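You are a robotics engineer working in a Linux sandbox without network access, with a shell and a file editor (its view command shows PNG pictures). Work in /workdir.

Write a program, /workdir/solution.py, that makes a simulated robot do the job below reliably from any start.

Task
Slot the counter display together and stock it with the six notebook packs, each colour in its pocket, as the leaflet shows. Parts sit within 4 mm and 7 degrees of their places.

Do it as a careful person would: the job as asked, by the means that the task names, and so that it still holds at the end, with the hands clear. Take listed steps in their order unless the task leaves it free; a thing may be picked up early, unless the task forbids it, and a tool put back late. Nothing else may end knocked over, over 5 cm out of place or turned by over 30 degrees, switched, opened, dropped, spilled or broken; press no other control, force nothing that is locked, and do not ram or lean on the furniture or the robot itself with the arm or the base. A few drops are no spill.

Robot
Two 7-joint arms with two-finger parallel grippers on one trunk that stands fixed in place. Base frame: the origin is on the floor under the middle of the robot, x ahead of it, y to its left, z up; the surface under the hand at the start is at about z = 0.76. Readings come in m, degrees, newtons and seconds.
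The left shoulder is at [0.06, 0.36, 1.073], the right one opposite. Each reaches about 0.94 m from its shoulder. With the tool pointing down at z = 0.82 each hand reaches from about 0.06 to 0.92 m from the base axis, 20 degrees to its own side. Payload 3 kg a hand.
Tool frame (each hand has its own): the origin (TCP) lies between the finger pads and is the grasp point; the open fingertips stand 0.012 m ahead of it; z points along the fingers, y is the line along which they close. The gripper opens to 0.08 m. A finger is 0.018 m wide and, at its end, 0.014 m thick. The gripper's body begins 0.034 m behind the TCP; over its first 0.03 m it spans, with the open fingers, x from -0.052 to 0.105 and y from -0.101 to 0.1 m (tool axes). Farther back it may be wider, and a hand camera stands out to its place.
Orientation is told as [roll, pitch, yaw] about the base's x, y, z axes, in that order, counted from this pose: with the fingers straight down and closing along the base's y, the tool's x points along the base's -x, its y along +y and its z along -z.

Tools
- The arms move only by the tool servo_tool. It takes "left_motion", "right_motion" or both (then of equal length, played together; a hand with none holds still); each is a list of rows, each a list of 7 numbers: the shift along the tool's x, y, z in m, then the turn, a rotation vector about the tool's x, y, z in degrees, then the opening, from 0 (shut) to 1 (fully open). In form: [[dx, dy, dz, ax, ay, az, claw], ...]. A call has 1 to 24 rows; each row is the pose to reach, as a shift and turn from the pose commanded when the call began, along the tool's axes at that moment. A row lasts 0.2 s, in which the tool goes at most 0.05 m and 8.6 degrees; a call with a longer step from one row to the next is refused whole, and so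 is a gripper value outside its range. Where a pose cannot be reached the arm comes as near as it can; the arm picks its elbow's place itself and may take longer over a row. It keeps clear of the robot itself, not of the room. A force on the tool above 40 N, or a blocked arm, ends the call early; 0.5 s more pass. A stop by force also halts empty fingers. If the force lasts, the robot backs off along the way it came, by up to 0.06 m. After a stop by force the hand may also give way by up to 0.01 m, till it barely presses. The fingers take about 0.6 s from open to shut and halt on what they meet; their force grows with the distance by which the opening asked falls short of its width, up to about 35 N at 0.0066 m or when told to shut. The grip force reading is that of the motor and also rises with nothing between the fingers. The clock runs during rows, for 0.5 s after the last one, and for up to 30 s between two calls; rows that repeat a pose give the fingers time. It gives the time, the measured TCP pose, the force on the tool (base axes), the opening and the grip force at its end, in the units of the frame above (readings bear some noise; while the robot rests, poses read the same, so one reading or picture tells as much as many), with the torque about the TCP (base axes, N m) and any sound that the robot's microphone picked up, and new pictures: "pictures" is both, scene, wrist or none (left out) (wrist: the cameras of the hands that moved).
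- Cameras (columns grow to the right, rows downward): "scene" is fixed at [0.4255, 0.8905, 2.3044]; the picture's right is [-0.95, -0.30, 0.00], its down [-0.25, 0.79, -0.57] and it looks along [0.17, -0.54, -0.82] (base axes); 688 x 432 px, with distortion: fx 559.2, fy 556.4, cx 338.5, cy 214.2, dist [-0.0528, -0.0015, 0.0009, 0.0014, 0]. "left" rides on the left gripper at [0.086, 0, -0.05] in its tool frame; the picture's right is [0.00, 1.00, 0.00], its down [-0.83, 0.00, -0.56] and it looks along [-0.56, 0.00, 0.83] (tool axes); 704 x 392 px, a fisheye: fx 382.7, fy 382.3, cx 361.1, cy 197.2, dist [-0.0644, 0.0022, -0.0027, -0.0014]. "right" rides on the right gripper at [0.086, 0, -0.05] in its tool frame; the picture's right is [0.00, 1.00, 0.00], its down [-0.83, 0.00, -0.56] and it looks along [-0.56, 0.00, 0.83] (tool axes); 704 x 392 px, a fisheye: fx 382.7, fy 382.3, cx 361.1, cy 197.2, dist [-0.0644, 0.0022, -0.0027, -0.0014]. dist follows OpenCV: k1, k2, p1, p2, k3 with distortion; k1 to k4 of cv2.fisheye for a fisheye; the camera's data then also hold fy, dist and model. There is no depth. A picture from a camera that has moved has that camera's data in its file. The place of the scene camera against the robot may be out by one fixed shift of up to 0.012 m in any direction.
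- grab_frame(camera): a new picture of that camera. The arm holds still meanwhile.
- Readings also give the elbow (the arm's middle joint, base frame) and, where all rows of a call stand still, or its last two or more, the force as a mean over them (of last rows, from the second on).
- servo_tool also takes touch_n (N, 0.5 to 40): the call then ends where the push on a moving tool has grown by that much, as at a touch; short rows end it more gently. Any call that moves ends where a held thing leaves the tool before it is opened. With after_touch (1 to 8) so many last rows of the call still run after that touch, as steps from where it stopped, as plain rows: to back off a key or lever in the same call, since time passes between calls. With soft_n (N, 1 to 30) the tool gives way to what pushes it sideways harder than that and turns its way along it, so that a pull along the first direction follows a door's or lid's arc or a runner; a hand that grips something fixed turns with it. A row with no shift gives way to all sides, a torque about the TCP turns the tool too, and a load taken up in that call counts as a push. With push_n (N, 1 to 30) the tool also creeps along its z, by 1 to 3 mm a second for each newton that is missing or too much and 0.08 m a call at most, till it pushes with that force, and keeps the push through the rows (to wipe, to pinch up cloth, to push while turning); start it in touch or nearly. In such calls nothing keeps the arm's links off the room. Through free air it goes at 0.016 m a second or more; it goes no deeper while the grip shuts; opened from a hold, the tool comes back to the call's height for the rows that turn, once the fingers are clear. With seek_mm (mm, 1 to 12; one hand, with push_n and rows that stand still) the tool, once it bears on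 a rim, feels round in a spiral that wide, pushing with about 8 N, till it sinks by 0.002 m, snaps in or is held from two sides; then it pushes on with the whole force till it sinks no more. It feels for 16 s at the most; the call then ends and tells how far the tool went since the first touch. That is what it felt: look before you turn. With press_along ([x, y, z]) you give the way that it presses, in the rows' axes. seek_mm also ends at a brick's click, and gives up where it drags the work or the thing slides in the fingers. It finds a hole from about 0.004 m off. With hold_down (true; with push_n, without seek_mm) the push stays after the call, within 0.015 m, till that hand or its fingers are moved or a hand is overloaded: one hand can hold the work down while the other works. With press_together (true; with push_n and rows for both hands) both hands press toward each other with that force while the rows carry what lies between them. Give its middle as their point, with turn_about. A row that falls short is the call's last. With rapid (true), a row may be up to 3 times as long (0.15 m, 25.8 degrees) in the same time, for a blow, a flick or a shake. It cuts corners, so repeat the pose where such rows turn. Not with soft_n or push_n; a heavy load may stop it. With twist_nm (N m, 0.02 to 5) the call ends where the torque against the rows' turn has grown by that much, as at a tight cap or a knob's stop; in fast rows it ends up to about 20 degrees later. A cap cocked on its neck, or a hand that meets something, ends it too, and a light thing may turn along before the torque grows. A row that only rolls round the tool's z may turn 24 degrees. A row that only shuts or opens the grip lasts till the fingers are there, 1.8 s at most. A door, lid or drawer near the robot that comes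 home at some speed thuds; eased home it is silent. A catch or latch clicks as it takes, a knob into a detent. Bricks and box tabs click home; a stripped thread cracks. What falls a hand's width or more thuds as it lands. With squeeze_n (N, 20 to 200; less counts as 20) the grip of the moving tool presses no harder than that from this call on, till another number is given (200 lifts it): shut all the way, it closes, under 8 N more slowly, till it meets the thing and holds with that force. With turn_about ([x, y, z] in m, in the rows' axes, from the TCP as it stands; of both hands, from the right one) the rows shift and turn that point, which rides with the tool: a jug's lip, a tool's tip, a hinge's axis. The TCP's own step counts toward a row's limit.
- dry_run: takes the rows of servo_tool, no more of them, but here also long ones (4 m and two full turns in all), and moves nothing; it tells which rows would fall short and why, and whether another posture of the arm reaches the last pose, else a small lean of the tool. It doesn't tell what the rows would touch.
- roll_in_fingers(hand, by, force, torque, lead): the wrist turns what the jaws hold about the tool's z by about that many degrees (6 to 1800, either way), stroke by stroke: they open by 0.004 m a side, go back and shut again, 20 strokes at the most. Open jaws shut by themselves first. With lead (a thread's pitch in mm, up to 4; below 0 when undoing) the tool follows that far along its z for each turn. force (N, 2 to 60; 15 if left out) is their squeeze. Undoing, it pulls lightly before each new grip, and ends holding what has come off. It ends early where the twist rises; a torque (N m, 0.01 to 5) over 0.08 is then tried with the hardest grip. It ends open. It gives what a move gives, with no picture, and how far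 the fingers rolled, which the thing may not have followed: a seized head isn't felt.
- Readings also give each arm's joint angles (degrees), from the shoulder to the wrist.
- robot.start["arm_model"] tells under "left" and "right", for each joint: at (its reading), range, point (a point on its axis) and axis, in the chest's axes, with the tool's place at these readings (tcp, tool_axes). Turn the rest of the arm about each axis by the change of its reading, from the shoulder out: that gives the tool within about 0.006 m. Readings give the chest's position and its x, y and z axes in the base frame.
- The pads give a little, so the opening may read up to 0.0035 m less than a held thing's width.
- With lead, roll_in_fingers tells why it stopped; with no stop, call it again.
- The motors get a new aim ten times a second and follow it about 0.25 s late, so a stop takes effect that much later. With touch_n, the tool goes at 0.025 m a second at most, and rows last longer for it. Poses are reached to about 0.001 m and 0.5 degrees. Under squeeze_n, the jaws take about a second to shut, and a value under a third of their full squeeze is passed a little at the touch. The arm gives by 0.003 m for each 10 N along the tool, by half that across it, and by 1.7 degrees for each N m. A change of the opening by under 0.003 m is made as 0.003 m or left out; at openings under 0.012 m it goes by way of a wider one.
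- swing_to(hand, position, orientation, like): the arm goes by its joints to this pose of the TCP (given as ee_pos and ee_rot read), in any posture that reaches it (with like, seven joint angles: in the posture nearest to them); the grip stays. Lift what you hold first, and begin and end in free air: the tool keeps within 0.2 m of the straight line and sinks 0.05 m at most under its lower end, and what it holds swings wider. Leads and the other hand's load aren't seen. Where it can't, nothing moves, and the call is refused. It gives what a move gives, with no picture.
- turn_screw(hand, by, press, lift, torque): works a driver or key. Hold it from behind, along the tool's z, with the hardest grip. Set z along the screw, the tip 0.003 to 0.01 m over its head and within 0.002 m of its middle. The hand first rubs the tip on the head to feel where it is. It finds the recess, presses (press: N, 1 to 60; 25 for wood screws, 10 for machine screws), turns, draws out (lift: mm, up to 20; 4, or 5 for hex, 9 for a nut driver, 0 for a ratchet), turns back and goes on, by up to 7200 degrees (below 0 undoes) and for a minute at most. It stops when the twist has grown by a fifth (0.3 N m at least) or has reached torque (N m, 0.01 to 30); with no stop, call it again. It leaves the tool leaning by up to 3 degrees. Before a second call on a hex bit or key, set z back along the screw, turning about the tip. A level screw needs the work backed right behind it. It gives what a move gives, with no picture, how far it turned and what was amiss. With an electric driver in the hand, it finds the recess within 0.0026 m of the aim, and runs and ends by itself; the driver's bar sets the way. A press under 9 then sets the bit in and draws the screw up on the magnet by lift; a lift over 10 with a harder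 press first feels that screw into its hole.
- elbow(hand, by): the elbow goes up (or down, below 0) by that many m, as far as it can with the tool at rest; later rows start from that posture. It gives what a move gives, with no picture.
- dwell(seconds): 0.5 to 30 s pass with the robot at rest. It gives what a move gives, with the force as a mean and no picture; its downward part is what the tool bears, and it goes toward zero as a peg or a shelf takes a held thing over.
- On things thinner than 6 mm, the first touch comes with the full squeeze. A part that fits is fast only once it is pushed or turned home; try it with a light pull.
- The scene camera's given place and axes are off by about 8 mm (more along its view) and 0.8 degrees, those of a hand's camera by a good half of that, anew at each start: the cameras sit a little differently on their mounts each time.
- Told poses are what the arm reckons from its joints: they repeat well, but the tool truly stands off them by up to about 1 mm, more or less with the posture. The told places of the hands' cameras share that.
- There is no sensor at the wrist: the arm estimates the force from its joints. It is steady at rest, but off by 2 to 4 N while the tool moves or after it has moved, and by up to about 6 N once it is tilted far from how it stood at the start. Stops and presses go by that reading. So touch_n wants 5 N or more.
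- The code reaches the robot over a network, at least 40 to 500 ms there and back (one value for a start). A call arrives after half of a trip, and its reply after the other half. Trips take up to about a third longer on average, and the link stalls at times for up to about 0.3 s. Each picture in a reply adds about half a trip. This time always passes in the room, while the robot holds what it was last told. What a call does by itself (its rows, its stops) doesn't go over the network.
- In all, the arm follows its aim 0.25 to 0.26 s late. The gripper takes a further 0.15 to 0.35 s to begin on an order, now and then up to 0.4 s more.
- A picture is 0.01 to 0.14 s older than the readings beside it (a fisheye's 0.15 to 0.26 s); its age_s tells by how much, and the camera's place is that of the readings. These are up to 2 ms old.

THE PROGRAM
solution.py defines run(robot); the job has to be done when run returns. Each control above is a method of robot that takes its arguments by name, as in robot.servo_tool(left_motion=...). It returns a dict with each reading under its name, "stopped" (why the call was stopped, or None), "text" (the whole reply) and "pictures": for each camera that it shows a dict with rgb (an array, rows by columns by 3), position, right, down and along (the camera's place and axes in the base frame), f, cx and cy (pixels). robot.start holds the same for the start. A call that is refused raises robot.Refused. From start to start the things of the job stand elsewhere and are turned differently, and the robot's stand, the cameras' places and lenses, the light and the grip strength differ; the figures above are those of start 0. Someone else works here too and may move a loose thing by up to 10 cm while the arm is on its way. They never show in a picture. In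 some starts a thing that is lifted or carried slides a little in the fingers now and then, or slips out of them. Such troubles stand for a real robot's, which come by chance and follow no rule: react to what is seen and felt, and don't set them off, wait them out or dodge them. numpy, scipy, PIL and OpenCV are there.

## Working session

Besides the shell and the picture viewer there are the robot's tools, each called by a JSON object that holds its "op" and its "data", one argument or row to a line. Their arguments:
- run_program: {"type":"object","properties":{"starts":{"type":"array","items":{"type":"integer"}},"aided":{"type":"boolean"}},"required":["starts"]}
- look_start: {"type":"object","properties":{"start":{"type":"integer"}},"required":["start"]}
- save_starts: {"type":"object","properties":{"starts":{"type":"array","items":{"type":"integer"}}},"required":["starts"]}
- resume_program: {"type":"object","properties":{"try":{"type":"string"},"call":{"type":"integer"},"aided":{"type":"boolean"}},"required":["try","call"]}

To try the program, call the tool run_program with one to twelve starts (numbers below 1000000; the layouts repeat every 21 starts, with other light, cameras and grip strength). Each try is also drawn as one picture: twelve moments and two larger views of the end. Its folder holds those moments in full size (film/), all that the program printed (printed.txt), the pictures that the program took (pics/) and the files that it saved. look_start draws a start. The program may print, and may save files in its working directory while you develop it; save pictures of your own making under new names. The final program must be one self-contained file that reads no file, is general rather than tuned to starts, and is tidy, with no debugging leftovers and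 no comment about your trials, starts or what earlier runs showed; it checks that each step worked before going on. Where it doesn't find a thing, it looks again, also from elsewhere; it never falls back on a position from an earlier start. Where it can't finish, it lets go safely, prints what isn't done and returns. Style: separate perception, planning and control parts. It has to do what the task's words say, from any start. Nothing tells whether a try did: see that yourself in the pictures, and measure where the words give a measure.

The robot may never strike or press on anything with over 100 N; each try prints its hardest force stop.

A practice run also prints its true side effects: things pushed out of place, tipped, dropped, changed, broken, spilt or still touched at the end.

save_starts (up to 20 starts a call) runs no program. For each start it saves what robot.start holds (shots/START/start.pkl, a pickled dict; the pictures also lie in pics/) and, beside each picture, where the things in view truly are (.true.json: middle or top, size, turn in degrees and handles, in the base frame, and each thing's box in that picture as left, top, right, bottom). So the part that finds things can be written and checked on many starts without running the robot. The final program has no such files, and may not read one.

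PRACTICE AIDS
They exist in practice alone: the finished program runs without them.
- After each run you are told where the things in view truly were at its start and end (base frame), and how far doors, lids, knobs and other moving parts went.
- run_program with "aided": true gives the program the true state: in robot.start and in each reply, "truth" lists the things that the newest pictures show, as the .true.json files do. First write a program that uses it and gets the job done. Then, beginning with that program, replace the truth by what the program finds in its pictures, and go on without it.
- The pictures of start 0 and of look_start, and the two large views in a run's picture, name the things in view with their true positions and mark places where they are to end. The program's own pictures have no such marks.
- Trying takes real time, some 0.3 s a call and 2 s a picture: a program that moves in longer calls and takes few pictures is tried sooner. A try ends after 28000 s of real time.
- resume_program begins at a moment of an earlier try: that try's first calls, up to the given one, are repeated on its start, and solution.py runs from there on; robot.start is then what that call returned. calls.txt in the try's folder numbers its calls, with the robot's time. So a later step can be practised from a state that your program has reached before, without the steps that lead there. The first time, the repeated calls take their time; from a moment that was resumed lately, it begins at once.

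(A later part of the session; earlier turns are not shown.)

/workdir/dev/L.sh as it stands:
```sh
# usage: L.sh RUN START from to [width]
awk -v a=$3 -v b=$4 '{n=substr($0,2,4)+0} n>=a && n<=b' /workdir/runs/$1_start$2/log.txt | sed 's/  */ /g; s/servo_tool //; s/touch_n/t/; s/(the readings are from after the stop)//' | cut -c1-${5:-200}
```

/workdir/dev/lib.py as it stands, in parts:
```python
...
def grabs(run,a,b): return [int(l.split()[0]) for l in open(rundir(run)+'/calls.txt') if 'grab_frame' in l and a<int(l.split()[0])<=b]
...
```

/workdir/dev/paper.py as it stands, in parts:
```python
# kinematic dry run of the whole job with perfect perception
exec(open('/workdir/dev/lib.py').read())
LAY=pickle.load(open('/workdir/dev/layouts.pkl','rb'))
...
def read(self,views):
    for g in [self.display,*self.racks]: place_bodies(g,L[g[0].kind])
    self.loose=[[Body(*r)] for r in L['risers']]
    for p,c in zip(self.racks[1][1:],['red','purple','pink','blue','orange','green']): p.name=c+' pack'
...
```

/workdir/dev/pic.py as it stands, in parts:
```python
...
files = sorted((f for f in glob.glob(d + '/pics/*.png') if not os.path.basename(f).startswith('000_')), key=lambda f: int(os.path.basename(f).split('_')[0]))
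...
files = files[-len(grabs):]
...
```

```bash
cd /workdir && bash dev/L.sh 030 26 1783 1900 260; sed -n 1,140p src/a_model.py
```

```text
[1783 3750.7] unwind right [9.3, -36.7, -39.3, 147.7, -24.6, 64.4, -13.1] -> [9.2, -36.7, -39.2, 147.8, -24.7, 64.4, -13.0] 1.0s
[1783 3750.7] ===== fit header
[1785 3752.7] Trouble: the left hand fell short of its goal
[1785 3752.7] TRAVEL FAIL left (603.4 5.5 1113.0 | 0.30 10.10 -87.90) -> (604.4 2.9 1111.3 | -0.04 15.97 -88.24) at (603.4 5.5 1113.0 | 0.30 10.10 -87.90) q [163.6, -53.5, -93.5, 79.1, -58.1, 102.6, -25.8] -> [163.6, -53.5, -93.5, 79.1, -58.1, 102.6, -25.8] wr
[1785 3752.7] RECOVER
[1789 3757.9] unwind right [8.0, -36.2, -38.1, 147.8, -23.8, 64.2, -13.3] -> [7.9, -36.2, -38.1, 147.9, -23.8, 64.0, -13.3] 1.0s
[1789 3757.9] ===== fit header
[1791 3759.9] Trouble: the left hand fell short of its goal
[1791 3759.9] TRAVEL FAIL left (603.4 5.5 1113.0 | 0.30 10.10 -87.90) -> (604.4 2.9 1111.3 | -0.04 15.97 -88.24) at (603.4 5.4 1113.0 | 0.30 10.10 -87.90) q [163.6, -53.5, -93.5, 79.1, -58.1, 102.6, -25.8] -> [163.6, -53.5, -93.5, 79.1, -58.1, 102.6, -25.8] wr
[1791 3759.9] GAVE UP on header the left hand fell short of its goal
[1794 3763.0] put_down header (590.0 550.0 760.0 | -0.00 0.00 2.08)
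[1796 3772.5] . {'t': 8.0} STOP row 18 (left hand): touch l [0.5869 0.5508 0.8073] F[-3.7, -2.5, -0.5] w0.0042
[1796 3772.5] lower 37.0 left 6.1
[1806 3788.6] end; cpu 211
"""Builds the counter display and stocks it, step by step as its leaflet shows.

Parts of this file:
  MODEL       shapes of the kit, of its racks and of the hands; the leaflet's places
  PERCEPTION  finds those shapes in the hand cameras' pictures
  PLANNING    reach, clearance, routes, grasps and the building site
  CONTROL     moves the arms and the fingers
  JOB         the leaflet's steps, each one checked before the next
"""
import copy
import functools
import itertools
from contextlib import suppress

import cv2
import numpy as np
from scipy.optimize import linear_sum_assignment
from scipy.spatial.transform import Rotation

# ======================================================================================
# MODEL
# A thing's frame: origin in the middle of its foot, x to the right, y to the back, z up.
# Lengths are in m and angles in degrees.
# ======================================================================================

TABLE_Z = 0.76
HANDS = ("left", "right")
EX, EY, EZ = np.eye(3)


def pose(position=(0, 0, 0), yaw=0.0, pitch=0.0, roll=0.0):
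    matrix = np.eye(4)
    matrix[:3, :3] = Rotation.from_euler("xyz", [roll, pitch, yaw], degrees=True).as_matrix()
    matrix[:3, 3] = position
    return matrix


def step_pose(step):
    """The pose(s) of a shift and a rotation vector, given as six numbers."""
    step = np.asarray(step, float)
    matrix = np.zeros(step.shape[:-1] + (4, 4))
    matrix[..., :3, :3] = Rotation.from_rotvec(step[..., 3:], degrees=True).as_matrix()
    matrix[..., :3, 3] = step[..., :3]
    matrix[..., 3, 3] = 1
    return matrix


def pose_step(matrix):
    return np.r_[matrix[:3, 3], Rotation.from_matrix(matrix[:3, :3]).as_rotvec(degrees=True)]


def inverse(matrix):
    result = np.eye(4)
    result[:3, :3] = matrix[:3, :3].T
    result[:3, 3] = -matrix[:3, :3].T @ matrix[:3, 3]
    return result


def rigid(matrix):
    """The pose, rid of the rounding errors that products of poses gather."""
    result, turn = matrix.copy(), matrix[:3, :3]
    result[:3, :3] = 1.5 * turn - 0.5 * turn @ turn.T @ turn
    return result


def apply(matrix, points):
    return np.asarray(points) @ matrix[:3, :3].T + matrix[:3, 3]


def raised(matrix, height):
    return pose((0, 0, height)) @ matrix


def blend(start, end, share):
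    return start @ step_pose(pose_step(inverse(start) @ end) * share)


def gap_between(first, second):
    """Distance and angle between two poses."""
    step = pose_step(inverse(first) @ second)
    return np.linalg.norm(step[:3]), np.linalg.norm(step[3:])


def yaw_of(matrix):
    return np.degrees(np.arctan2(matrix[1, 0], matrix[0, 0]))


def wrap(angle, period=360.0):
    return (angle + period / 2) % period - period / 2


def unit(vector):
    vector = np.asarray(vector, float)
    return vector / np.maximum(np.linalg.norm(vector, axis=-1, keepdims=True), 1e-12)


class Shape:
    """Boxes that fill a thing, and points along its edges with the two faces that meet there."""

    SPACING = 0.004

    def __init__(self):
        self.lows, self.highs = np.zeros((0, 3)), np.zeros((0, 3))
        self.edges = np.zeros((0, 6, 3))  # point, direction, then normal and breadth of each face
        self.lines = []                   # the two ends of each edge

    @property
    def size(self):
        return self.highs.max(0) - self.lows.min(0)

    @property
    def middle(self):
        return (self.highs.max(0) + self.lows.min(0)) / 2

    @property
    def corners(self):
        return np.array([corner for ends in zip(self.lows, self.highs) for corner in itertools.product(*zip(*ends))])

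    def fill(self, low, high):
        self.lows, self.highs = np.vstack([self.lows, low]), np.vstack([self.highs, high])
        return self

    def edge(self, start, end, *faces):
        start, end = np.asarray(start, float), np.asarray(end, float)
        count = max(1, round(np.linalg.norm(end - start) / self.SPACING))
        rows = np.tile([start, unit(end - start), *faces], (count, 1, 1))
        rows[:, 0] += np.outer((np.arange(count) + 0.5) / count, end - start)
        self.edges = np.concatenate([self.edges, rows])
        self.lines.append((start, end))

    def box(self, low, high, along=(0, 1, 2), foot=True):
        """A box with its edges along the given axes."""
        ends, size, axes = np.array([low, high], float), np.subtract(high, low), np.eye(3)
        for axis in along:
            a, b = [i for i in range(3) if i != axis]
            for i, j in itertools.product((0, 1), repeat=2):
                if b == 2 and j == 0 and not foot:
                    continue
                start = ends[0].copy()
                start[a], start[b] = ends[i, a], ends[j, b]
```

```bash
cd /workdir && cat src/bc_table.py; cat dev/pic.py; cat dev/lib.py
```

```text
# ---- What the pictures have shown so far

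GOOD_FIT = 0.5


def fit_leaning(views, rack, scene):
    """Fits a rack by its own edges, and then how each of its parts leans in it."""
    base, found = rack[0], rack[0].pose
    search(views, [base], scene, pose(base.middle), [0.006, 0.006, 0, 0, 0, 1], budget=1000)
    refine(views, [base], scene, [on_table([base])], (2.5, 2))
    move_bodies(rack[1:], base.pose @ inverse(found))
    for part in rack[1:]:
        fits = []
        leaning = [stood_up(part.pose) @ pose(roll=share * MOST_LEAN[base.kind]) for share in (0, -0.5, 0.5, -1, 1)]
        for part.pose in (part.pose, *leaning):
            refine(views, [part], scene, [Freedom([part], [0.0005, 0.0002, 0, 0.5, 0, 0.2], part.pose)], (4, 2))
            fits.append((support(views, [part], scene) + 0.04 * (not fits), part.pose))
        part.pose = max(fits, key=lambda fit: fit[0])[1]


def fit_shifted(views, body, others):
    """A plain block that was moved along its edges still fits by halves where it was."""
    before, fit = body.pose, support(views, [body], others)
    if fit < 0.75:
        shifts = itertools.product((-0.06, 0, 0.06), repeat=2)
        hunt(views, [body], others, [pose((x, y, 0)) @ before for x, y in shifts], 0.03, 12)
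        if support(views, [body], others) < max(fit + 0.12, 0.65) or room_for(body, body.pose, others)[0] < -0.003:
            body.pose = before


class Table:
    """What stands where. A group is a thing on the table, followed by the parts that it holds."""

    def __init__(self):
        self.mounts = {hand: np.eye(4) for hand in HANDS}
        self.slack = 0.002              # how far off the cameras' places may be, even with the mounts
        self.display = loaded("plinth")
        self.racks = [loaded("board rack", BOARD_RACK), loaded("pack rack", PACK_RACK),
                      loaded("post stand", POST_STAND)]
        self.loose, self.lost = [], []

    @property
    def groups(self):
        return [self.display, *self.racks, *self.loose]

    @property
    def racked(self):
        return [body for rack in self.racks for body in rack]

    def scene(self, without=()):
        return [body for group in self.groups for body in group if body not in without]

    def group_of(self, body):
        return next(group for group in self.groups if body in group)

    def remove(self, body):
        self.group_of(body).remove(body)
        self.loose = [group for group in self.loose if group]

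    def lose(self, part):
        if part in self.scene():
            self.remove(part)
        if part not in self.lost:
            self.lost.append(part)

    def read(self, views):
        """Finds the whole kit. Returns the name of something that it could not find, if any."""
        scene = []
        for group in [self.display, *self.racks]:
            find(views, group, scene)
            scene += group
            if support(views, group, scene) < 0.7 * GOOD_FIT:
                return group[0].kind
        self.loose = []
        self.calibrate(views, self.groups)
        wanted = ["low riser", "tall riser"] * 2
        while wanted:
            riser = find_loose(views, set(wanted), self.scene())
            if riser is None:
                return wanted[0]
            wanted.remove(riser.kind)
            self.loose.append([riser])
        self.calibrate(views, self.groups)
        packs = self.racks[1][1:]
        for pack, colour in zip(packs, pack_colours(views, packs, self.scene())):
            pack.name = f"{colour} pack"
        return None

    def calibrate(self, views, groups):
        """Finds how each camera truly sits on its hand, from its views of things of known shape.
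        Tells how well they fit."""
        bodies, mounts = [body for group in groups for body in group], {}
        for hand in HANDS:
            mounts[hand] = Freedom([view for view in views if view.hand == hand], [0.003, 0.003, 0.008] + [0.4] * 3)
            mounts[hand].moved = pose_step(self.mounts[hand])
        for view in views:
            view.pose = view.told @ self.mounts[view.hand]
        refine(views, bodies, self.scene(), [*mounts.values(), *map(on_table, groups), *unsteady(views)],
               (18, 13, 9, 6, 4, 2.5, 2))
        self.mounts = {hand: step_pose(freedom.moved) for hand, freedom in mounts.items()}
        return support(views, bodies, self.scene())

    def confirm(self, views, group, span=0.012, held=()):
        """Looks for a group near where it was. Tells whether it is there."""
        flat, scene, before = laid_flat(group[0]), [*self.scene(), *held], [body.pose for body in group]
        if flat is not None:
            place_bodies(group, flat)
        search(views, group, scene, pose(group[0].middle), [span, span, 0, 0, 0, 300 * span], budget=1500)
        freedom = on_table(group) if flat is not None else Freedom(group, [0.003, 0.003, 0.001, 1, 1, 3], pose(group[0].middle))
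        refine(views, group, scene, [freedom, *unsteady(views, self.slack, 200 * self.slack)])
        if group[0].kind in MOST_LEAN:
            fit_leaning(views, group, scene)
        if len(group) == 1 and flat is not None:
            fit_shifted(views, group[0], [body for body in scene if body is not group[0]])
        if support(views, group, scene) >= GOOD_FIT:
            return True
        for body, place in zip(group, before):
            body.pose = place
        return False

    def track(self, views, group, start):
        """Looks for a group that was slid, all along its way from the start to where it should be."""
        end = group[0].pose
        distance, angle = gap_between(start, end)
        shares = np.linspace(0, 1, 2 + int(max(distance / 0.035, angle / 14)))
        hunt(views, group, self.scene(without=group), [blend(start, end, share) for share in shares], 0.025, 8)

    def find_again(self, views, group):
        """Looks far and wide for a rack or the display, when it is no longer where it was."""
        before, others = group[0].pose, self.scene(without=group)
        starts = [before @ pose((x, y, 0), yaw) for x, y, yaw in
                  itertools.product((-0.08, 0, 0.08), (-0.08, 0, 0.08), (-30, 0, 30))]
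        for look in (lambda: hunt(views, group, others, starts, 0.04, 15), lambda: find(views, group, others)):
            look()
            if support(views, group, self.scene()) >= GOOD_FIT:
                return True
            place_bodies(group, before)
        return False

    def find_lost(self, views, part, near):
        """Looks for a lost part in any pose, once the things round it are made sure of."""
        for group in self.groups:
            if np.linalg.norm((group[0].middle - near)[:2]) < 0.3:
                self.confirm(views, group, 0.006)
        if not find_fallen(views, part, self.scene(), near):
            return False
        part.snags = []
        part.reversible |= part.kind in BOARD_HEIGHT and part.kind not in PRINTED
        self.lost.remove(part)
        self.loose.append([part])
        return True

    def measure_part(self, views, part, spread, spans):
        """Fits one part on its own, beside the group that it stands in."""
        before = part.pose
        fit = fit_near(views, part, [], self.scene(), before, spans, lambda: [Freedom([part], spread, part.pose)])
        if fit < 0.8 * GOOD_FIT:
            part.pose = before
        return part.pose is not before

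    def measure_racked(self, views, part):
        return self.measure_part(views, part, [0.001, 0.0007, 0, 0.5, 0, 0.5], (0.004, 0, 0, 0, 0, 0))

    def measure_fitted(self, views, part):
        """A post has hardly any play in its hole, but enough to lean."""
        if part.kind == "post":
            return self.measure_part(views, part, [0.0003, 0.0003, 0.0003, 1, 1, 0.5], (0, 0, 0, 3, 3, 0))
        return self.measure_part(views, part, [0.002, 0.001, 0.0005, 1, 0.5, 0.5], (0.003, 0.002, 0, 0, 0, 0))

    def measure_held(self, views, part, tool):
        """Fits a held part and the display at once; the first view is that of the holding hand.
        A post shows too little of its ends to tell how high it is held."""
        frame, ends = pose(tool[:3, 3]), part.kind != "post"
        frame[:3, :3] = Rotation.align_vectors([tool[:3, 1], EZ], [EY, EZ], [100, 1])[0].as_matrix()

        def freedoms():
            return [Freedom([part], [0.001 + 0.002 * ends, 0.0004, 0.003 * ends, 0.1, 3, 0.1], frame),
                    Freedom(self.display, [0.002, 0.002, 0.001, 0.15, 0.15, 0.5], self.display[0].pose),
                    *unsteady(views[1:], 0.001, 0.3)]

        return any(fit_near(views, part, self.display, [*self.scene(), part], frame,
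                            scale * np.array([0.02 * ends, 0, 0.028 * ends, 0, 12, 0]), freedoms) >= 0.8 * GOOD_FIT
                   for scale in (1, 2.5))

    def measure_posts(self, views):
        """Measures afresh how the posts stand on the display, and returns them."""
        posts = [part for part in self.display if part.kind == "post"]
        for post in posts:
            self.measure_fitted(views, post)
        return posts

    def measure_offered(self, views, part, tool):
        """Fits a part that one hand offers to the other; it may have slid between the pads."""
        return any(fit_near(views, part, [], [*self.scene(), part], tool, scale * np.array([0.015, 0, 0.02, 0, 12, 0]),
                            lambda: [Freedom([part], [0.003, 0.001, 0.003, 1, 3, 1], tool), *unsteady(views[1:], 0.001, 0.3)])
                   >= 0.8 * GOOD_FIT for scale in (1, 2.5))

    def sits(self, part, place):
        """Whether the part is in that place on the plinth."""
        middle = pose(part.shape.middle)
        gaps = (gap_between(self.display[0].pose @ place @ turn @ middle, part.pose @ middle) for turn in turns_of(part))
        return any(distance < (0.008 if part.kind == "post" else 0.0045) and angle < 6 for distance, angle in gaps)
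"""pic.py RUN out.png call [call ...]  -> montage of the pictures that these grab_frame calls took (wrist pictures turned upright)"""
import sys, glob, os, cv2, numpy as np
run, out, calls = sys.argv[1], sys.argv[2], [int(c) for c in sys.argv[3:]]
d = glob.glob(f'/workdir/runs/{run}*')[0]
files = sorted((f for f in glob.glob(d + '/pics/*.png') if not os.path.basename(f).startswith('000_')), key=lambda f: int(os.path.basename(f).split('_')[0]))
grabs = [int(l.split()[0]) for l in open(d + '/calls.txt') if 'grab_frame' in l]
files = files[-len(grabs):]
ims = []
for c in calls:
    i = int(np.argmin([abs(g - c) for g in grabs])); im = cv2.imread(files[i]); print(grabs[i], files[i])
    if 'scene' not in files[i]: im = np.ascontiguousarray(im[::-1, ::-1])
    ims.append(cv2.resize(im, (704, 392)))
nc = 1 if len(ims) == 1 else 2
while len(ims) % nc: ims.append(ims[0] * 0)
cv2.imwrite(out, np.vstack([np.hstack(ims[i:i + nc]) for i in range(0, len(ims), nc)]))
import sys, pickle, time, glob
import numpy as np
np.set_printoptions(precision=4,suppress=True,linewidth=200)
src="".join(open(f).read() for f in sorted(glob.glob("/workdir/src/[a-e]*_*.py")))
exec(compile(src,'solution','exec'))
def mkview(p,mount=np.eye(4)):
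    T=np.eye(4); T[:3,3],T[:3,:3]=p['ee']; far=pose((0,0,5))
    h=p['hand']; o='left' if h=='right' else 'right'
    return View(p,h,mount,{h:T,o:far},{h:p['width'],o:0.08})
def overlay(view,bodies,scene,sc=2,crop=None,match=True):
    im=cv2.resize(np.ascontiguousarray(view.rgb[:,:,::-1]),None,fx=sc,fy=sc,interpolation=cv2.INTER_CUBIC)
    for l in outlines([view],bodies,scene,2000):
        px=view.project(l.points); ok=l.borne_out()
        for (u,v),o in zip(px,ok):
            cv2.circle(im,(int(((u+.5)*sc-.5)*16),int(((v+.5)*sc-.5)*16)),14,(0,255,0) if o else (255,0,255),-1,cv2.LINE_AA,4)
    return np.ascontiguousarray(im[::-1,::-1])
def mosaic(ims,nc,fn='/workdir/v/a.png'):
    ims=list(ims)
    while len(ims)%nc: ims.append(ims[0]*0)
    cv2.imwrite(fn,np.vstack([np.hstack(ims[i:i+nc]) for i in range(0,len(ims),nc)]))
def at(kind,contents,place):
    g=loaded(kind,contents); place_bodies(g,place); return g
import json, os
_CAM=np.eye(4); _CAM[:3,:3]=np.array([[0,1,0],[-0.829,0,-0.559],[-0.559,0,0.829]]).T; _CAM[:3,3]=[0.086,0,-0.05]; _CAM=rigid(_CAM)
class _U(pickle.Unpickler):
    def persistent_load(s,i): return SHAPES[i[1:]] if i[0]=='S' else None if i=='R' else globals()[i[1:]]
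def rundir(run): return sorted(glob.glob(f'/workdir/runs/{run}*'))[0]
def load_state(run,call):
    fs=sorted(glob.glob(rundir(run)+'/state_*.pkl')); f=[x for x in fs if int(os.path.basename(x)[6:10])<=call][-1]
    return _U(open(f,'rb')).load()
def picfile(run,call):
    d=rundir(run)
    files=sorted((f for f in glob.glob(d+'/pics/*.png') if not os.path.basename(f).startswith('000_')),key=lambda f:int(os.path.basename(f).split('_')[0]))
    grabs=[int(l.split()[0]) for l in open(d+'/calls.txt') if 'grab_frame' in l]
    return files[-len(grabs):][int(np.argmin([abs(g-call) for g in grabs]))]
def view_of(run,call,mounts,width=0.08):
    f=picfile(run,call); p=json.load(open(f[:-4]+'.json')); p['rgb']=cv2.imread(f)[:,:,::-1].copy()
    h='left' if 'left' in os.path.basename(f) else 'right'; T=np.eye(4); T[:3,:3]=np.array([p['right'],p['down'],p['along']]).T; T[:3,3]=p['position']
    return View(p,h,mounts[h],{h:rigid(T)@inverse(_CAM),OTHER[h]:pose((0,0,5))},{h:width,OTHER[h]:0.08})
def fmt(T):
    e=Rotation.from_matrix(T[:3,:3]).as_euler('xyz',degrees=True); return '(%.1f %.1f %.1f | %.2f %.2f %.2f)'%(*(T[:3,3]*1e3),*e)
def dd(a,b):
    s=pose_step(inverse(a)@b); return '(%.2f %.2f %.2f | %.2f %.2f %.2f)'%(*(s[:3]*1e3),*s[3:])
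def grabs(run,a,b): return [int(l.split()[0]) for l in open(rundir(run)+'/calls.txt') if 'grab_frame' in l and a<int(l.split()[0])<=b]
def stages(run): return [(int(os.path.basename(f)[6:10]),os.path.basename(f)[11:-4]) for f in sorted(glob.glob(rundir(run)+'/state_*.pkl'))]
```

```bash
cd /workdir && sed -n 140,435p src/a_model.py; python dev/pic.py 030_start26 v/a.png 1023 1277 1739 1740 1744 1745
```

```text
                start[a], start[b] = ends[i, a], ends[j, b]
                out_a, out_b = axes[a] * (2 * i - 1), axes[b] * (2 * j - 1)
                self.edge(start, start + axes[axis] * size[axis],
                          out_a, -out_b * size[b], out_b, -out_a * size[a])
        return self.fill(low, high)

    def block(self, x, y, top, bottom=0.0, at=(0, 0), **options):
        return self.box([at[0] - x / 2, at[1] - y / 2, bottom],
                        [at[0] + x / 2, at[1] + y / 2, top], **options)

    def recess(self, at, x, y, top, depth):
        """The rim of a slot or hole in a top face."""
        for out, half, run in ((EX, x / 2, EY * y / 2), (EY, y / 2, EX * x / 2)):
            for side in (-1, 1):
                middle = np.array([*at, top]) + side * half * out
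                self.edge(middle - run, middle + run, EZ, side * out * 0.015, -side * out, -EZ * depth)

    def plate(self, outline, thickness):
        """A flat part in the x-z plane; the outline runs anticlockwise."""
        corners = np.array([[x, 0, z] for x, z in outline])
        sides = np.roll(corners, -1, 0) - corners
        outs, half = unit(np.cross(EY, sides)), EY * thickness / 2
        for i, (corner, side, out) in enumerate(zip(corners, sides, outs)):
            if np.linalg.norm(side) > 0.003:
                for face in (-1, 1):
                    self.edge(corner + face * half, corner + side + face * half,
                              face * EY, -out * 0.02, out, -face * 2 * half)
            if unit(sides[i - 1]) @ out > 0.3:
                self.edge(corner - half, corner + half, out, side, outs[i - 1], -sides[i - 1])
        return self


PLATE = 0.004                                   # thickness of panels and boards
PLINTH_TOP, SLOT_DEPTH = 0.026, 0.018
SLOT_X, SLOT_Y = (-0.11, 0.0, 0.11), -0.0105
HOLE_X, HOLE_Y = (-0.055, 0.055), 0.0745
NOTCH_AT = (-0.0567, -0.0189, 0.0189, 0.0567)   # along a panel, from its low end
NOTCH_ENTRY = 0.0265                            # how high a board is when it enters the notches
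BOARD_HEIGHT = {"price board": 0.045, "low board": 0.075, "high board": 0.105, "tall board": 0.135}
POST_SIDE, POST_LENGTH, POST_SLOT = 0.014, 0.2555, 0.025
PACK_THICKNESS = 0.029
RACK_FLOOR = 0.006


def plinth_shape():
    shape = Shape().block(0.27, 0.193, PLINTH_TOP)
    for x in SLOT_X:
        shape.recess((x, SLOT_Y), 0.0046, 0.1412, PLINTH_TOP, SLOT_DEPTH)
    for x in HOLE_X:
        shape.recess((x, HOLE_Y), 0.0148, 0.0148, PLINTH_TOP, SLOT_DEPTH)
    return shape


def panel_shape():
    shape, flat, notch, bevel, t = Shape(), 0.0133, 0.0024, 0.0018, PLATE / 2
    outline = [(-0.07, bevel), (-0.07 + bevel, 0), (0.07 - bevel, 0), (0.07, bevel)]
    for at, height in reversed(list(zip(NOTCH_AT, BOARD_HEIGHT.values()))):
        top = height + SLOT_DEPTH
        outline += [(at + flat, top), (at + notch + bevel, top), (at + notch, top - bevel),
                    (at + notch, top - 0.028), (at - notch, top - 0.028), (at - notch, top - bevel),
                    (at - notch - bevel, top), (at - flat, top)]
        shape.fill([at - flat, -t, 0], [at - notch, t, top])
        shape.fill([at - notch, -t, 0], [at + notch, t, top - 0.028])
        shape.fill([at + notch, -t, 0], [at + flat, t, top])
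        if at < NOTCH_AT[-1]:
            shape.fill([at + flat, -t, 0], [at + flat + 0.0056, t, top + 0.007])
            shape.fill([at + flat + 0.0056, -t, 0], [at + flat + 0.0112, t, top + 0.022])
    return shape.plate(outline, PLATE)


def board_shape(height, slots=SLOT_X):
    shape, slot, bevel, t, deep = Shape(), 0.0024, 0.0018, PLATE / 2, height - 0.0275
    outline, left = [(-0.125, height), (-0.125, 0)], -0.125
    for x in slots:
        outline += [(x - slot - bevel, 0), (x - slot, bevel), (x - slot, deep),
                    (x + slot, deep), (x + slot, bevel), (x + slot + bevel, 0)]
        shape.fill([left, -t, 0], [x - slot, t, height])
        shape.fill([x - slot, -t, deep], [x + slot, t, height])
        left = x + slot
    shape.fill([left, -t, 0], [0.125, t, height])
    return shape.plate(outline + [(0.125, 0), (0.125, height)], PLATE)


def post_shape():
    """Its slot runs along its y."""
    half, slot, bevel, top, floor = POST_SIDE / 2, 0.0024, 0.0012, POST_LENGTH, POST_LENGTH - POST_SLOT
    side = [(half, 0), (half, top), (slot + bevel, top), (slot, top - bevel), (slot, floor)]
    shape = Shape().plate(side + [(-x, z) for x, z in reversed(side)], POST_SIDE)
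    shape.fill([-half, -half, 0], [half, half, floor])
    return shape.fill([-half, -half, floor], [-slot, half, top]).fill([slot, -half, floor], [half, half, top])


def pack_shape():
    tray = Shape().block(0.1, 0.03, 0.034)
    return tray.block(0.09, PACK_THICKNESS, 0.147, 0.034, foot=False)


def board_rack_shape():
    shape = Shape().block(0.2, 0.297, RACK_FLOOR, along=(1,))
    for row, side in itertools.product(range(8), (-1, 1)):
        shape.block(0.2, 0.006, 0.022, RACK_FLOOR, (0, -0.14 + 0.04 * row + side * 0.0055), foot=False)
    return shape


def pack_rack_shape():
    shape = Shape().block(0.252, 0.166, RACK_FLOOR, along=(1,))
    for y, side in itertools.product((-0.06, 0, 0.06), (-1, 1)):
        shape.block(0.252, 0.006, 0.026, RACK_FLOOR, (0, y + side * 0.02), foot=False)
    return shape


SHAPES = {
    "plinth": plinth_shape(),
    "panel": panel_shape(),
    **{name: board_shape(height) for name, height in BOARD_HEIGHT.items()},
    "header": board_shape(0.075, ()),
    "low riser": Shape().block(0.101, 0.03, 0.03),
    "tall riser": Shape().block(0.101, 0.03, 0.06),
    "pack": pack_shape(),
    "post": post_shape(),
    "board rack": board_rack_shape(),
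    "pack rack": pack_rack_shape(),
    "post stand": Shape().block(0.15, 0.06, 0.005, foot=False).block(0.15, 0.04, 0.0335, 0.005, foot=False),
}

# Colours as (red - green, blue - green) over the sum, after balancing on the table.
COLOURS = {
    "white": (0.0, -0.01), "wood": (0.11, -0.11), "yellow": (0.12, -0.38), "navy": (-0.10, 0.30),
    "red": (0.52, 0.0), "pink": (0.28, 0.12), "purple": (0.32, 0.23), "blue": (-0.28, 0.29),
    "green": (-0.42, -0.33), "orange": (0.30, -0.29),
}
PRINTED = {"header": 0.0, "price board": -0.125}    # from where on their fronts bear red words
KIND_COLOUR = {"panel": "navy", "header": "yellow", "pack": "white", **dict.fromkeys(BOARD_HEIGHT, "white")}

# The leaflet's pockets, by rows from the front, each as (left, right).
POCKETS = (("blue", "orange"), ("red", "green"), ("pink", "purple"))
POCKET_FLOOR = (0.0, 0.03, 0.06)
# No finger fits into a pocket beside a part, so these are let go from up to this high over its floor.
POCKETED = {"low riser": 0.103, "tall riser": 0.123, "pack": 0.014}
# A part that has slid in the fingers may be let go higher still, while its place already guides it.
GUIDED = {**dict.fromkeys(BOARD_HEIGHT, 0.02), "pack": 0.02}

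# What the racks hold, and where.
BOARD_RACK = [(kind, pose((-0.009 * (kind == "panel"), -0.14 + 0.04 * row, RACK_FLOOR)))
              for row, kind in enumerate(("price board", "header", "low board", "high board",
                                          "panel", "panel", "panel", "tall board"))]
PACK_RACK = [("pack", pose((x, y, RACK_FLOOR))) for y in (-0.06, 0, 0.06) for x in (-0.065, 0.065)]
POST_STAND = [("post", pose((x, 0, 0.004), yaw=90)) for x in (-0.04, 0.04)]
MOST_LEAN = {"board rack": 4.2, "post stand": 1.4}      # of the parts that stand loosely in them


def panel_place(x):
    return pose((x, SLOT_Y, PLINTH_TOP - SLOT_DEPTH), yaw=90)


def board_place(kind):
    return pose((0, SLOT_Y + NOTCH_AT[list(BOARD_HEIGHT).index(kind)], PLINTH_TOP))


def pocket_place(row, side, height=0.0):
    y = SLOT_Y + (NOTCH_AT[row] + NOTCH_AT[row + 1]) / 2
    return pose(((-0.055, 0.055)[side], y, PLINTH_TOP + height))


def post_place(x):
    return pose((x, HOLE_Y, PLINTH_TOP - SLOT_DEPTH), yaw=90)


HEADER_PLACE = pose((0, HOLE_Y, PLINTH_TOP - SLOT_DEPTH + POST_LENGTH - POST_SLOT))


def over_slots(place, posts):
    """The header's pose, shifted and turned so that it passes through the slots of both posts."""
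    left, right = sorted(tuple(apply(inverse(place) @ post.pose, POST_LENGTH * EZ)) for post in posts)
    return place @ pose((0, (left[1] + right[1]) / 2, 0), np.degrees((right[1] - left[1]) / (right[0] - left[0])))


class Step:
    """One of the leaflet's steps: the name of a part and its place on the plinth, later the part itself."""

    def __init__(self, name, place):
        self.name, self.place, self.part = name, place, None


def leaflet():
    steps = [Step("panel", panel_place(x)) for x in SLOT_X]
    steps += [Step(kind, board_place(kind)) for kind in BOARD_HEIGHT]
    steps += [Step(kind, pocket_place(row, side)) for row, kind in ((1, "low riser"), (2, "tall riser"))
              for side in (0, 1)]
    steps += [Step(f"{colour} pack", pocket_place(row, side, POCKET_FLOOR[row]))
              for row, colours in enumerate(POCKETS) for side, colour in enumerate(colours)]
    return steps + [Step("post", post_place(x)) for x in HOLE_X] + [Step("header", HEADER_PLACE)]


class Body:
    """A thing in the room, where it is believed to be."""

    def __init__(self, kind, place, shape=None):
        self.kind, self.pose = kind, place
        self.shape = shape or SHAPES[kind]
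        self.colour = KIND_COLOUR.get(kind, "wood")
        self.name = kind
        self.snags = []                 # grips that did not work
        self.homes = []                 # poses that it may fall into
        self.reversible = kind == "post" or "riser" in kind

    @property
    def middle(self):
        return apply(self.pose, self.shape.middle)


TABLE = Body("table", pose((0, 0, TABLE_Z)), Shape().fill([0.3, -1.5, -0.1], [1.5, 1.5, 0]))


def half_turns(shape):
    """The turns that bring a shape's bounding box onto itself."""
    middle = pose(shape.middle)
    rolls = range(0, 360, 90 if abs(shape.size[1] - shape.size[2]) < 1e-6 else 180)
    return [middle @ pose(yaw=yaw, roll=roll) @ inverse(middle) for roll in rolls for yaw in (0, 180)]


def same_outline(shape):
    """The turns that bring a shape onto itself."""
    corners = shape.corners
    return [turn for turn in half_turns(shape)
            if np.abs(apply(turn, corners)[:, None] - corners).max(2).min(1).max() < 0.0005]


def come_to_rest(shape, place):
    """The pose on the table that a thing tips into from this one."""
    up = place[:3, np.argmax(np.abs(place[2, :3]) / shape.size)]
    turn = Rotation.align_vectors([EZ], [up * np.sign(up[2])])[0].as_rotvec(degrees=True)
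    middle = pose(apply(place, shape.middle))
    place = middle @ step_pose([0, 0, 0, *turn]) @ inverse(middle) @ place
    return raised(place, TABLE_Z - apply(place, shape.corners)[:, 2].min())


def laid_flat(body):
    """The body's pose with a face flat on the table, if it is close to that."""
    place, middle = come_to_rest(body.shape, body.pose), pose(body.shape.middle)
    distance, angle = gap_between(place @ middle, body.pose @ middle)
    return place if distance < 0.003 and angle < 4 else None


def stood_up(place):
    """The pose of a part that leans a little, set upright on its foot. Other poses stay."""
    return pose(place[:3, 3], yaw_of(place)) if place[2, 2] > np.cos(np.radians(7)) else place


def leans(part):
    return part.pose[2, 2] < np.cos(np.radians(1.2))


def loaded(kind, contents=()):
    """A thing that stands on the table, followed by the things that it holds."""
    return [Body(kind, np.eye(4)), *(Body(part, place) for part, place in contents)]


def move_bodies(bodies, motion):
    for body in bodies:
        body.pose = rigid(motion @ body.pose)


def place_bodies(bodies, place):
    """Puts the first body at the place, and takes the others along."""
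    move_bodies(bodies, place @ inverse(bodies[0].pose))


FULL_OPENING, FINGER_TIP = 0.08, 0.012


def finger_shape(opening):
    shape = Shape()
    for side in (-1, 1):
        for x, inner, outer, z0, z1 in ((0.009, 0, 0.017, 0.003, FINGER_TIP),
                                        (0.0095, 0, 0.021, -0.009, 0.003),
                                        (0.0105, 0.002, 0.0265, -0.034, -0.009)):
            y0, y1 = sorted((side * (opening / 2 + inner), side * (opening / 2 + outer)))
            shape.fill([-x, y0, z0], [x, y1, z1])
    return shape


PALM = (Shape()
        .fill([-0.021, -0.102, -0.05], [0.021, 0.102, -0.034])
        .fill([-0.032, -0.104, -0.105], [0.032, 0.104, -0.05])
        .fill([-0.053, -0.04, -0.075], [-0.028, 0.04, -0.034])
        .fill([0.03, -0.015, -0.1], [0.07, 0.015, -0.055])
        .fill([0.065, -0.025, -0.075], [0.106, 0.025, -0.034])
        .fill([-0.05, -0.05, -0.28], [0.05, 0.05, -0.105]))


LOWER_ARM = Shape().fill([-0.055, -0.06, -0.36], [0.055, 0.06, 0.1])


def hand_bodies(tool, opening):
    return [Body("fingers", tool, finger_shape(opening)), Body("palm", tool, PALM)]
1023 /workdir/runs/030_start26/pics/1584_right.png
1277 /workdir/runs/030_start26/pics/1769_right.pngTraceback (most recent call last):
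  File "/workdir/dev/pic.py", line 10, in <module>
    i = int(np.argmin([abs(g - c) for g in grabs])); im = cv2.imread(files[i]); print(grabs[i], files[i])
                                                                     ~~~~~^^^
IndexError: list index out of range
```

View /workdir/v/a.png

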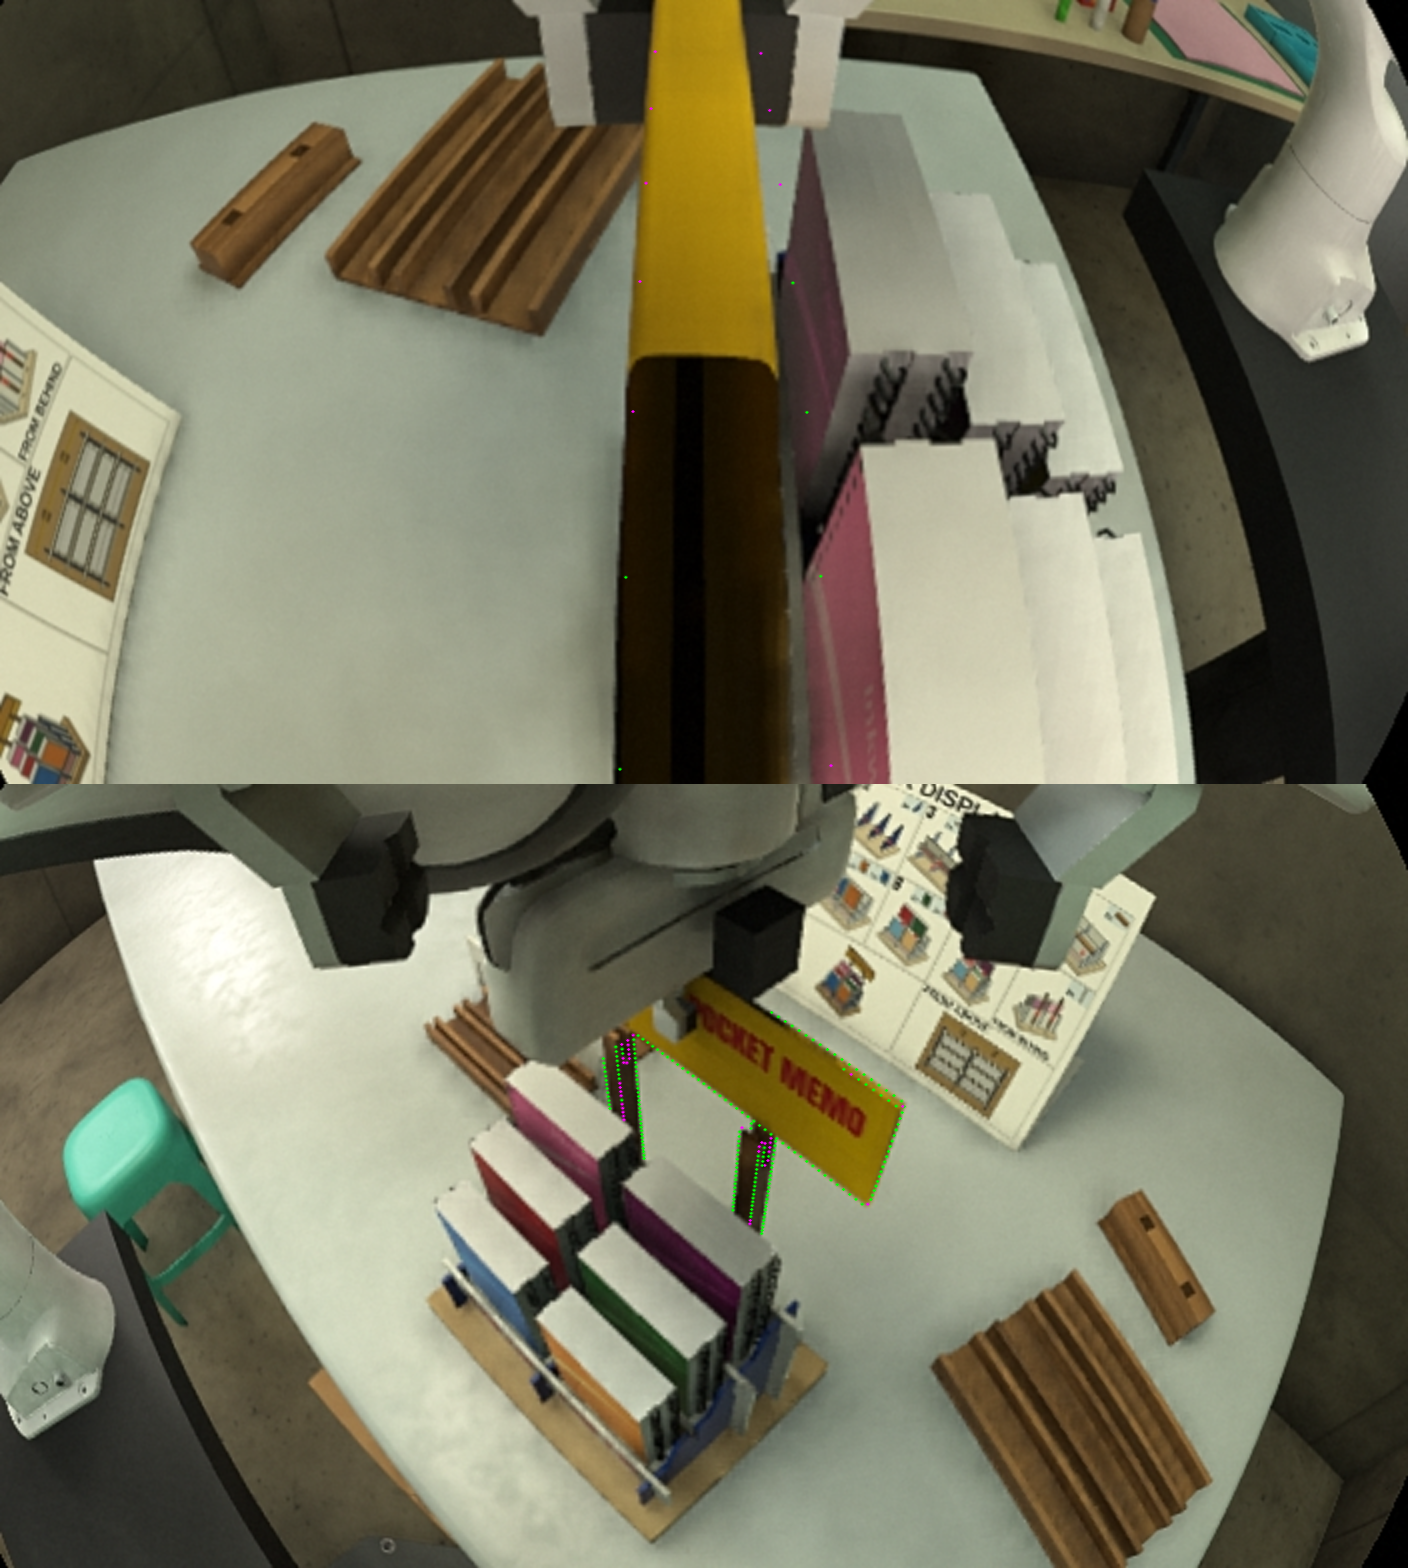

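```bash
cd /workdir && ls runs/030_start26/pics | head -8; ls runs/030_start26/pics/*.png | wc -l; grep -c grab_frame runs/030_start26/calls.txt; head -3 runs/030_start26/calls.txt | cut -c1-200; python - <<'EOF'
import re
s=open('/workdir/dev/pic.py').read()
s=s.replace("files = files[-len(grabs):]","n = min(len(files), len(grabs)); files, grabs = files[-n:], grabs[-n:]")
open('/workdir/dev/pic.py','w').write(s)
s=open('/workdir/dev/lib.py').read()
s=s.replace("    return files[-len(grabs):][int(np.argmin([abs(g-call) for g in grabs]))]","    n=min(len(files),len(grabs))\n    return files[-n:][int(np.argmin([abs(g-call) for g in grabs[-n:]]))]")
open('/workdir/dev/lib.py','w').write(s)
EOF
python dev/pic.py 030_start26 v/a.png 1023 1277 1739 1740 1744 1745
```

```text
1002_right.json
1002_right.png
1003_left.json
1003_left.png
1006_right.json
1006_right.png
1007_left.json
1007_left.png
249
324
1 0.9 s servo_tool
2 2.0 s servo_tool
3 3.2 s servo_tool
1023 /workdir/runs/030_start26/pics/1087_right.png
1277 /workdir/runs/030_start26/pics/1344_right.png
1739 /workdir/runs/030_start26/pics/1810_right.png
1740 /workdir/runs/030_start26/pics/1811_left.png
1744 /workdir/runs/030_start26/pics/1815_right.png
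1745 /workdir/runs/030_start26/pics/1816_left.png
```

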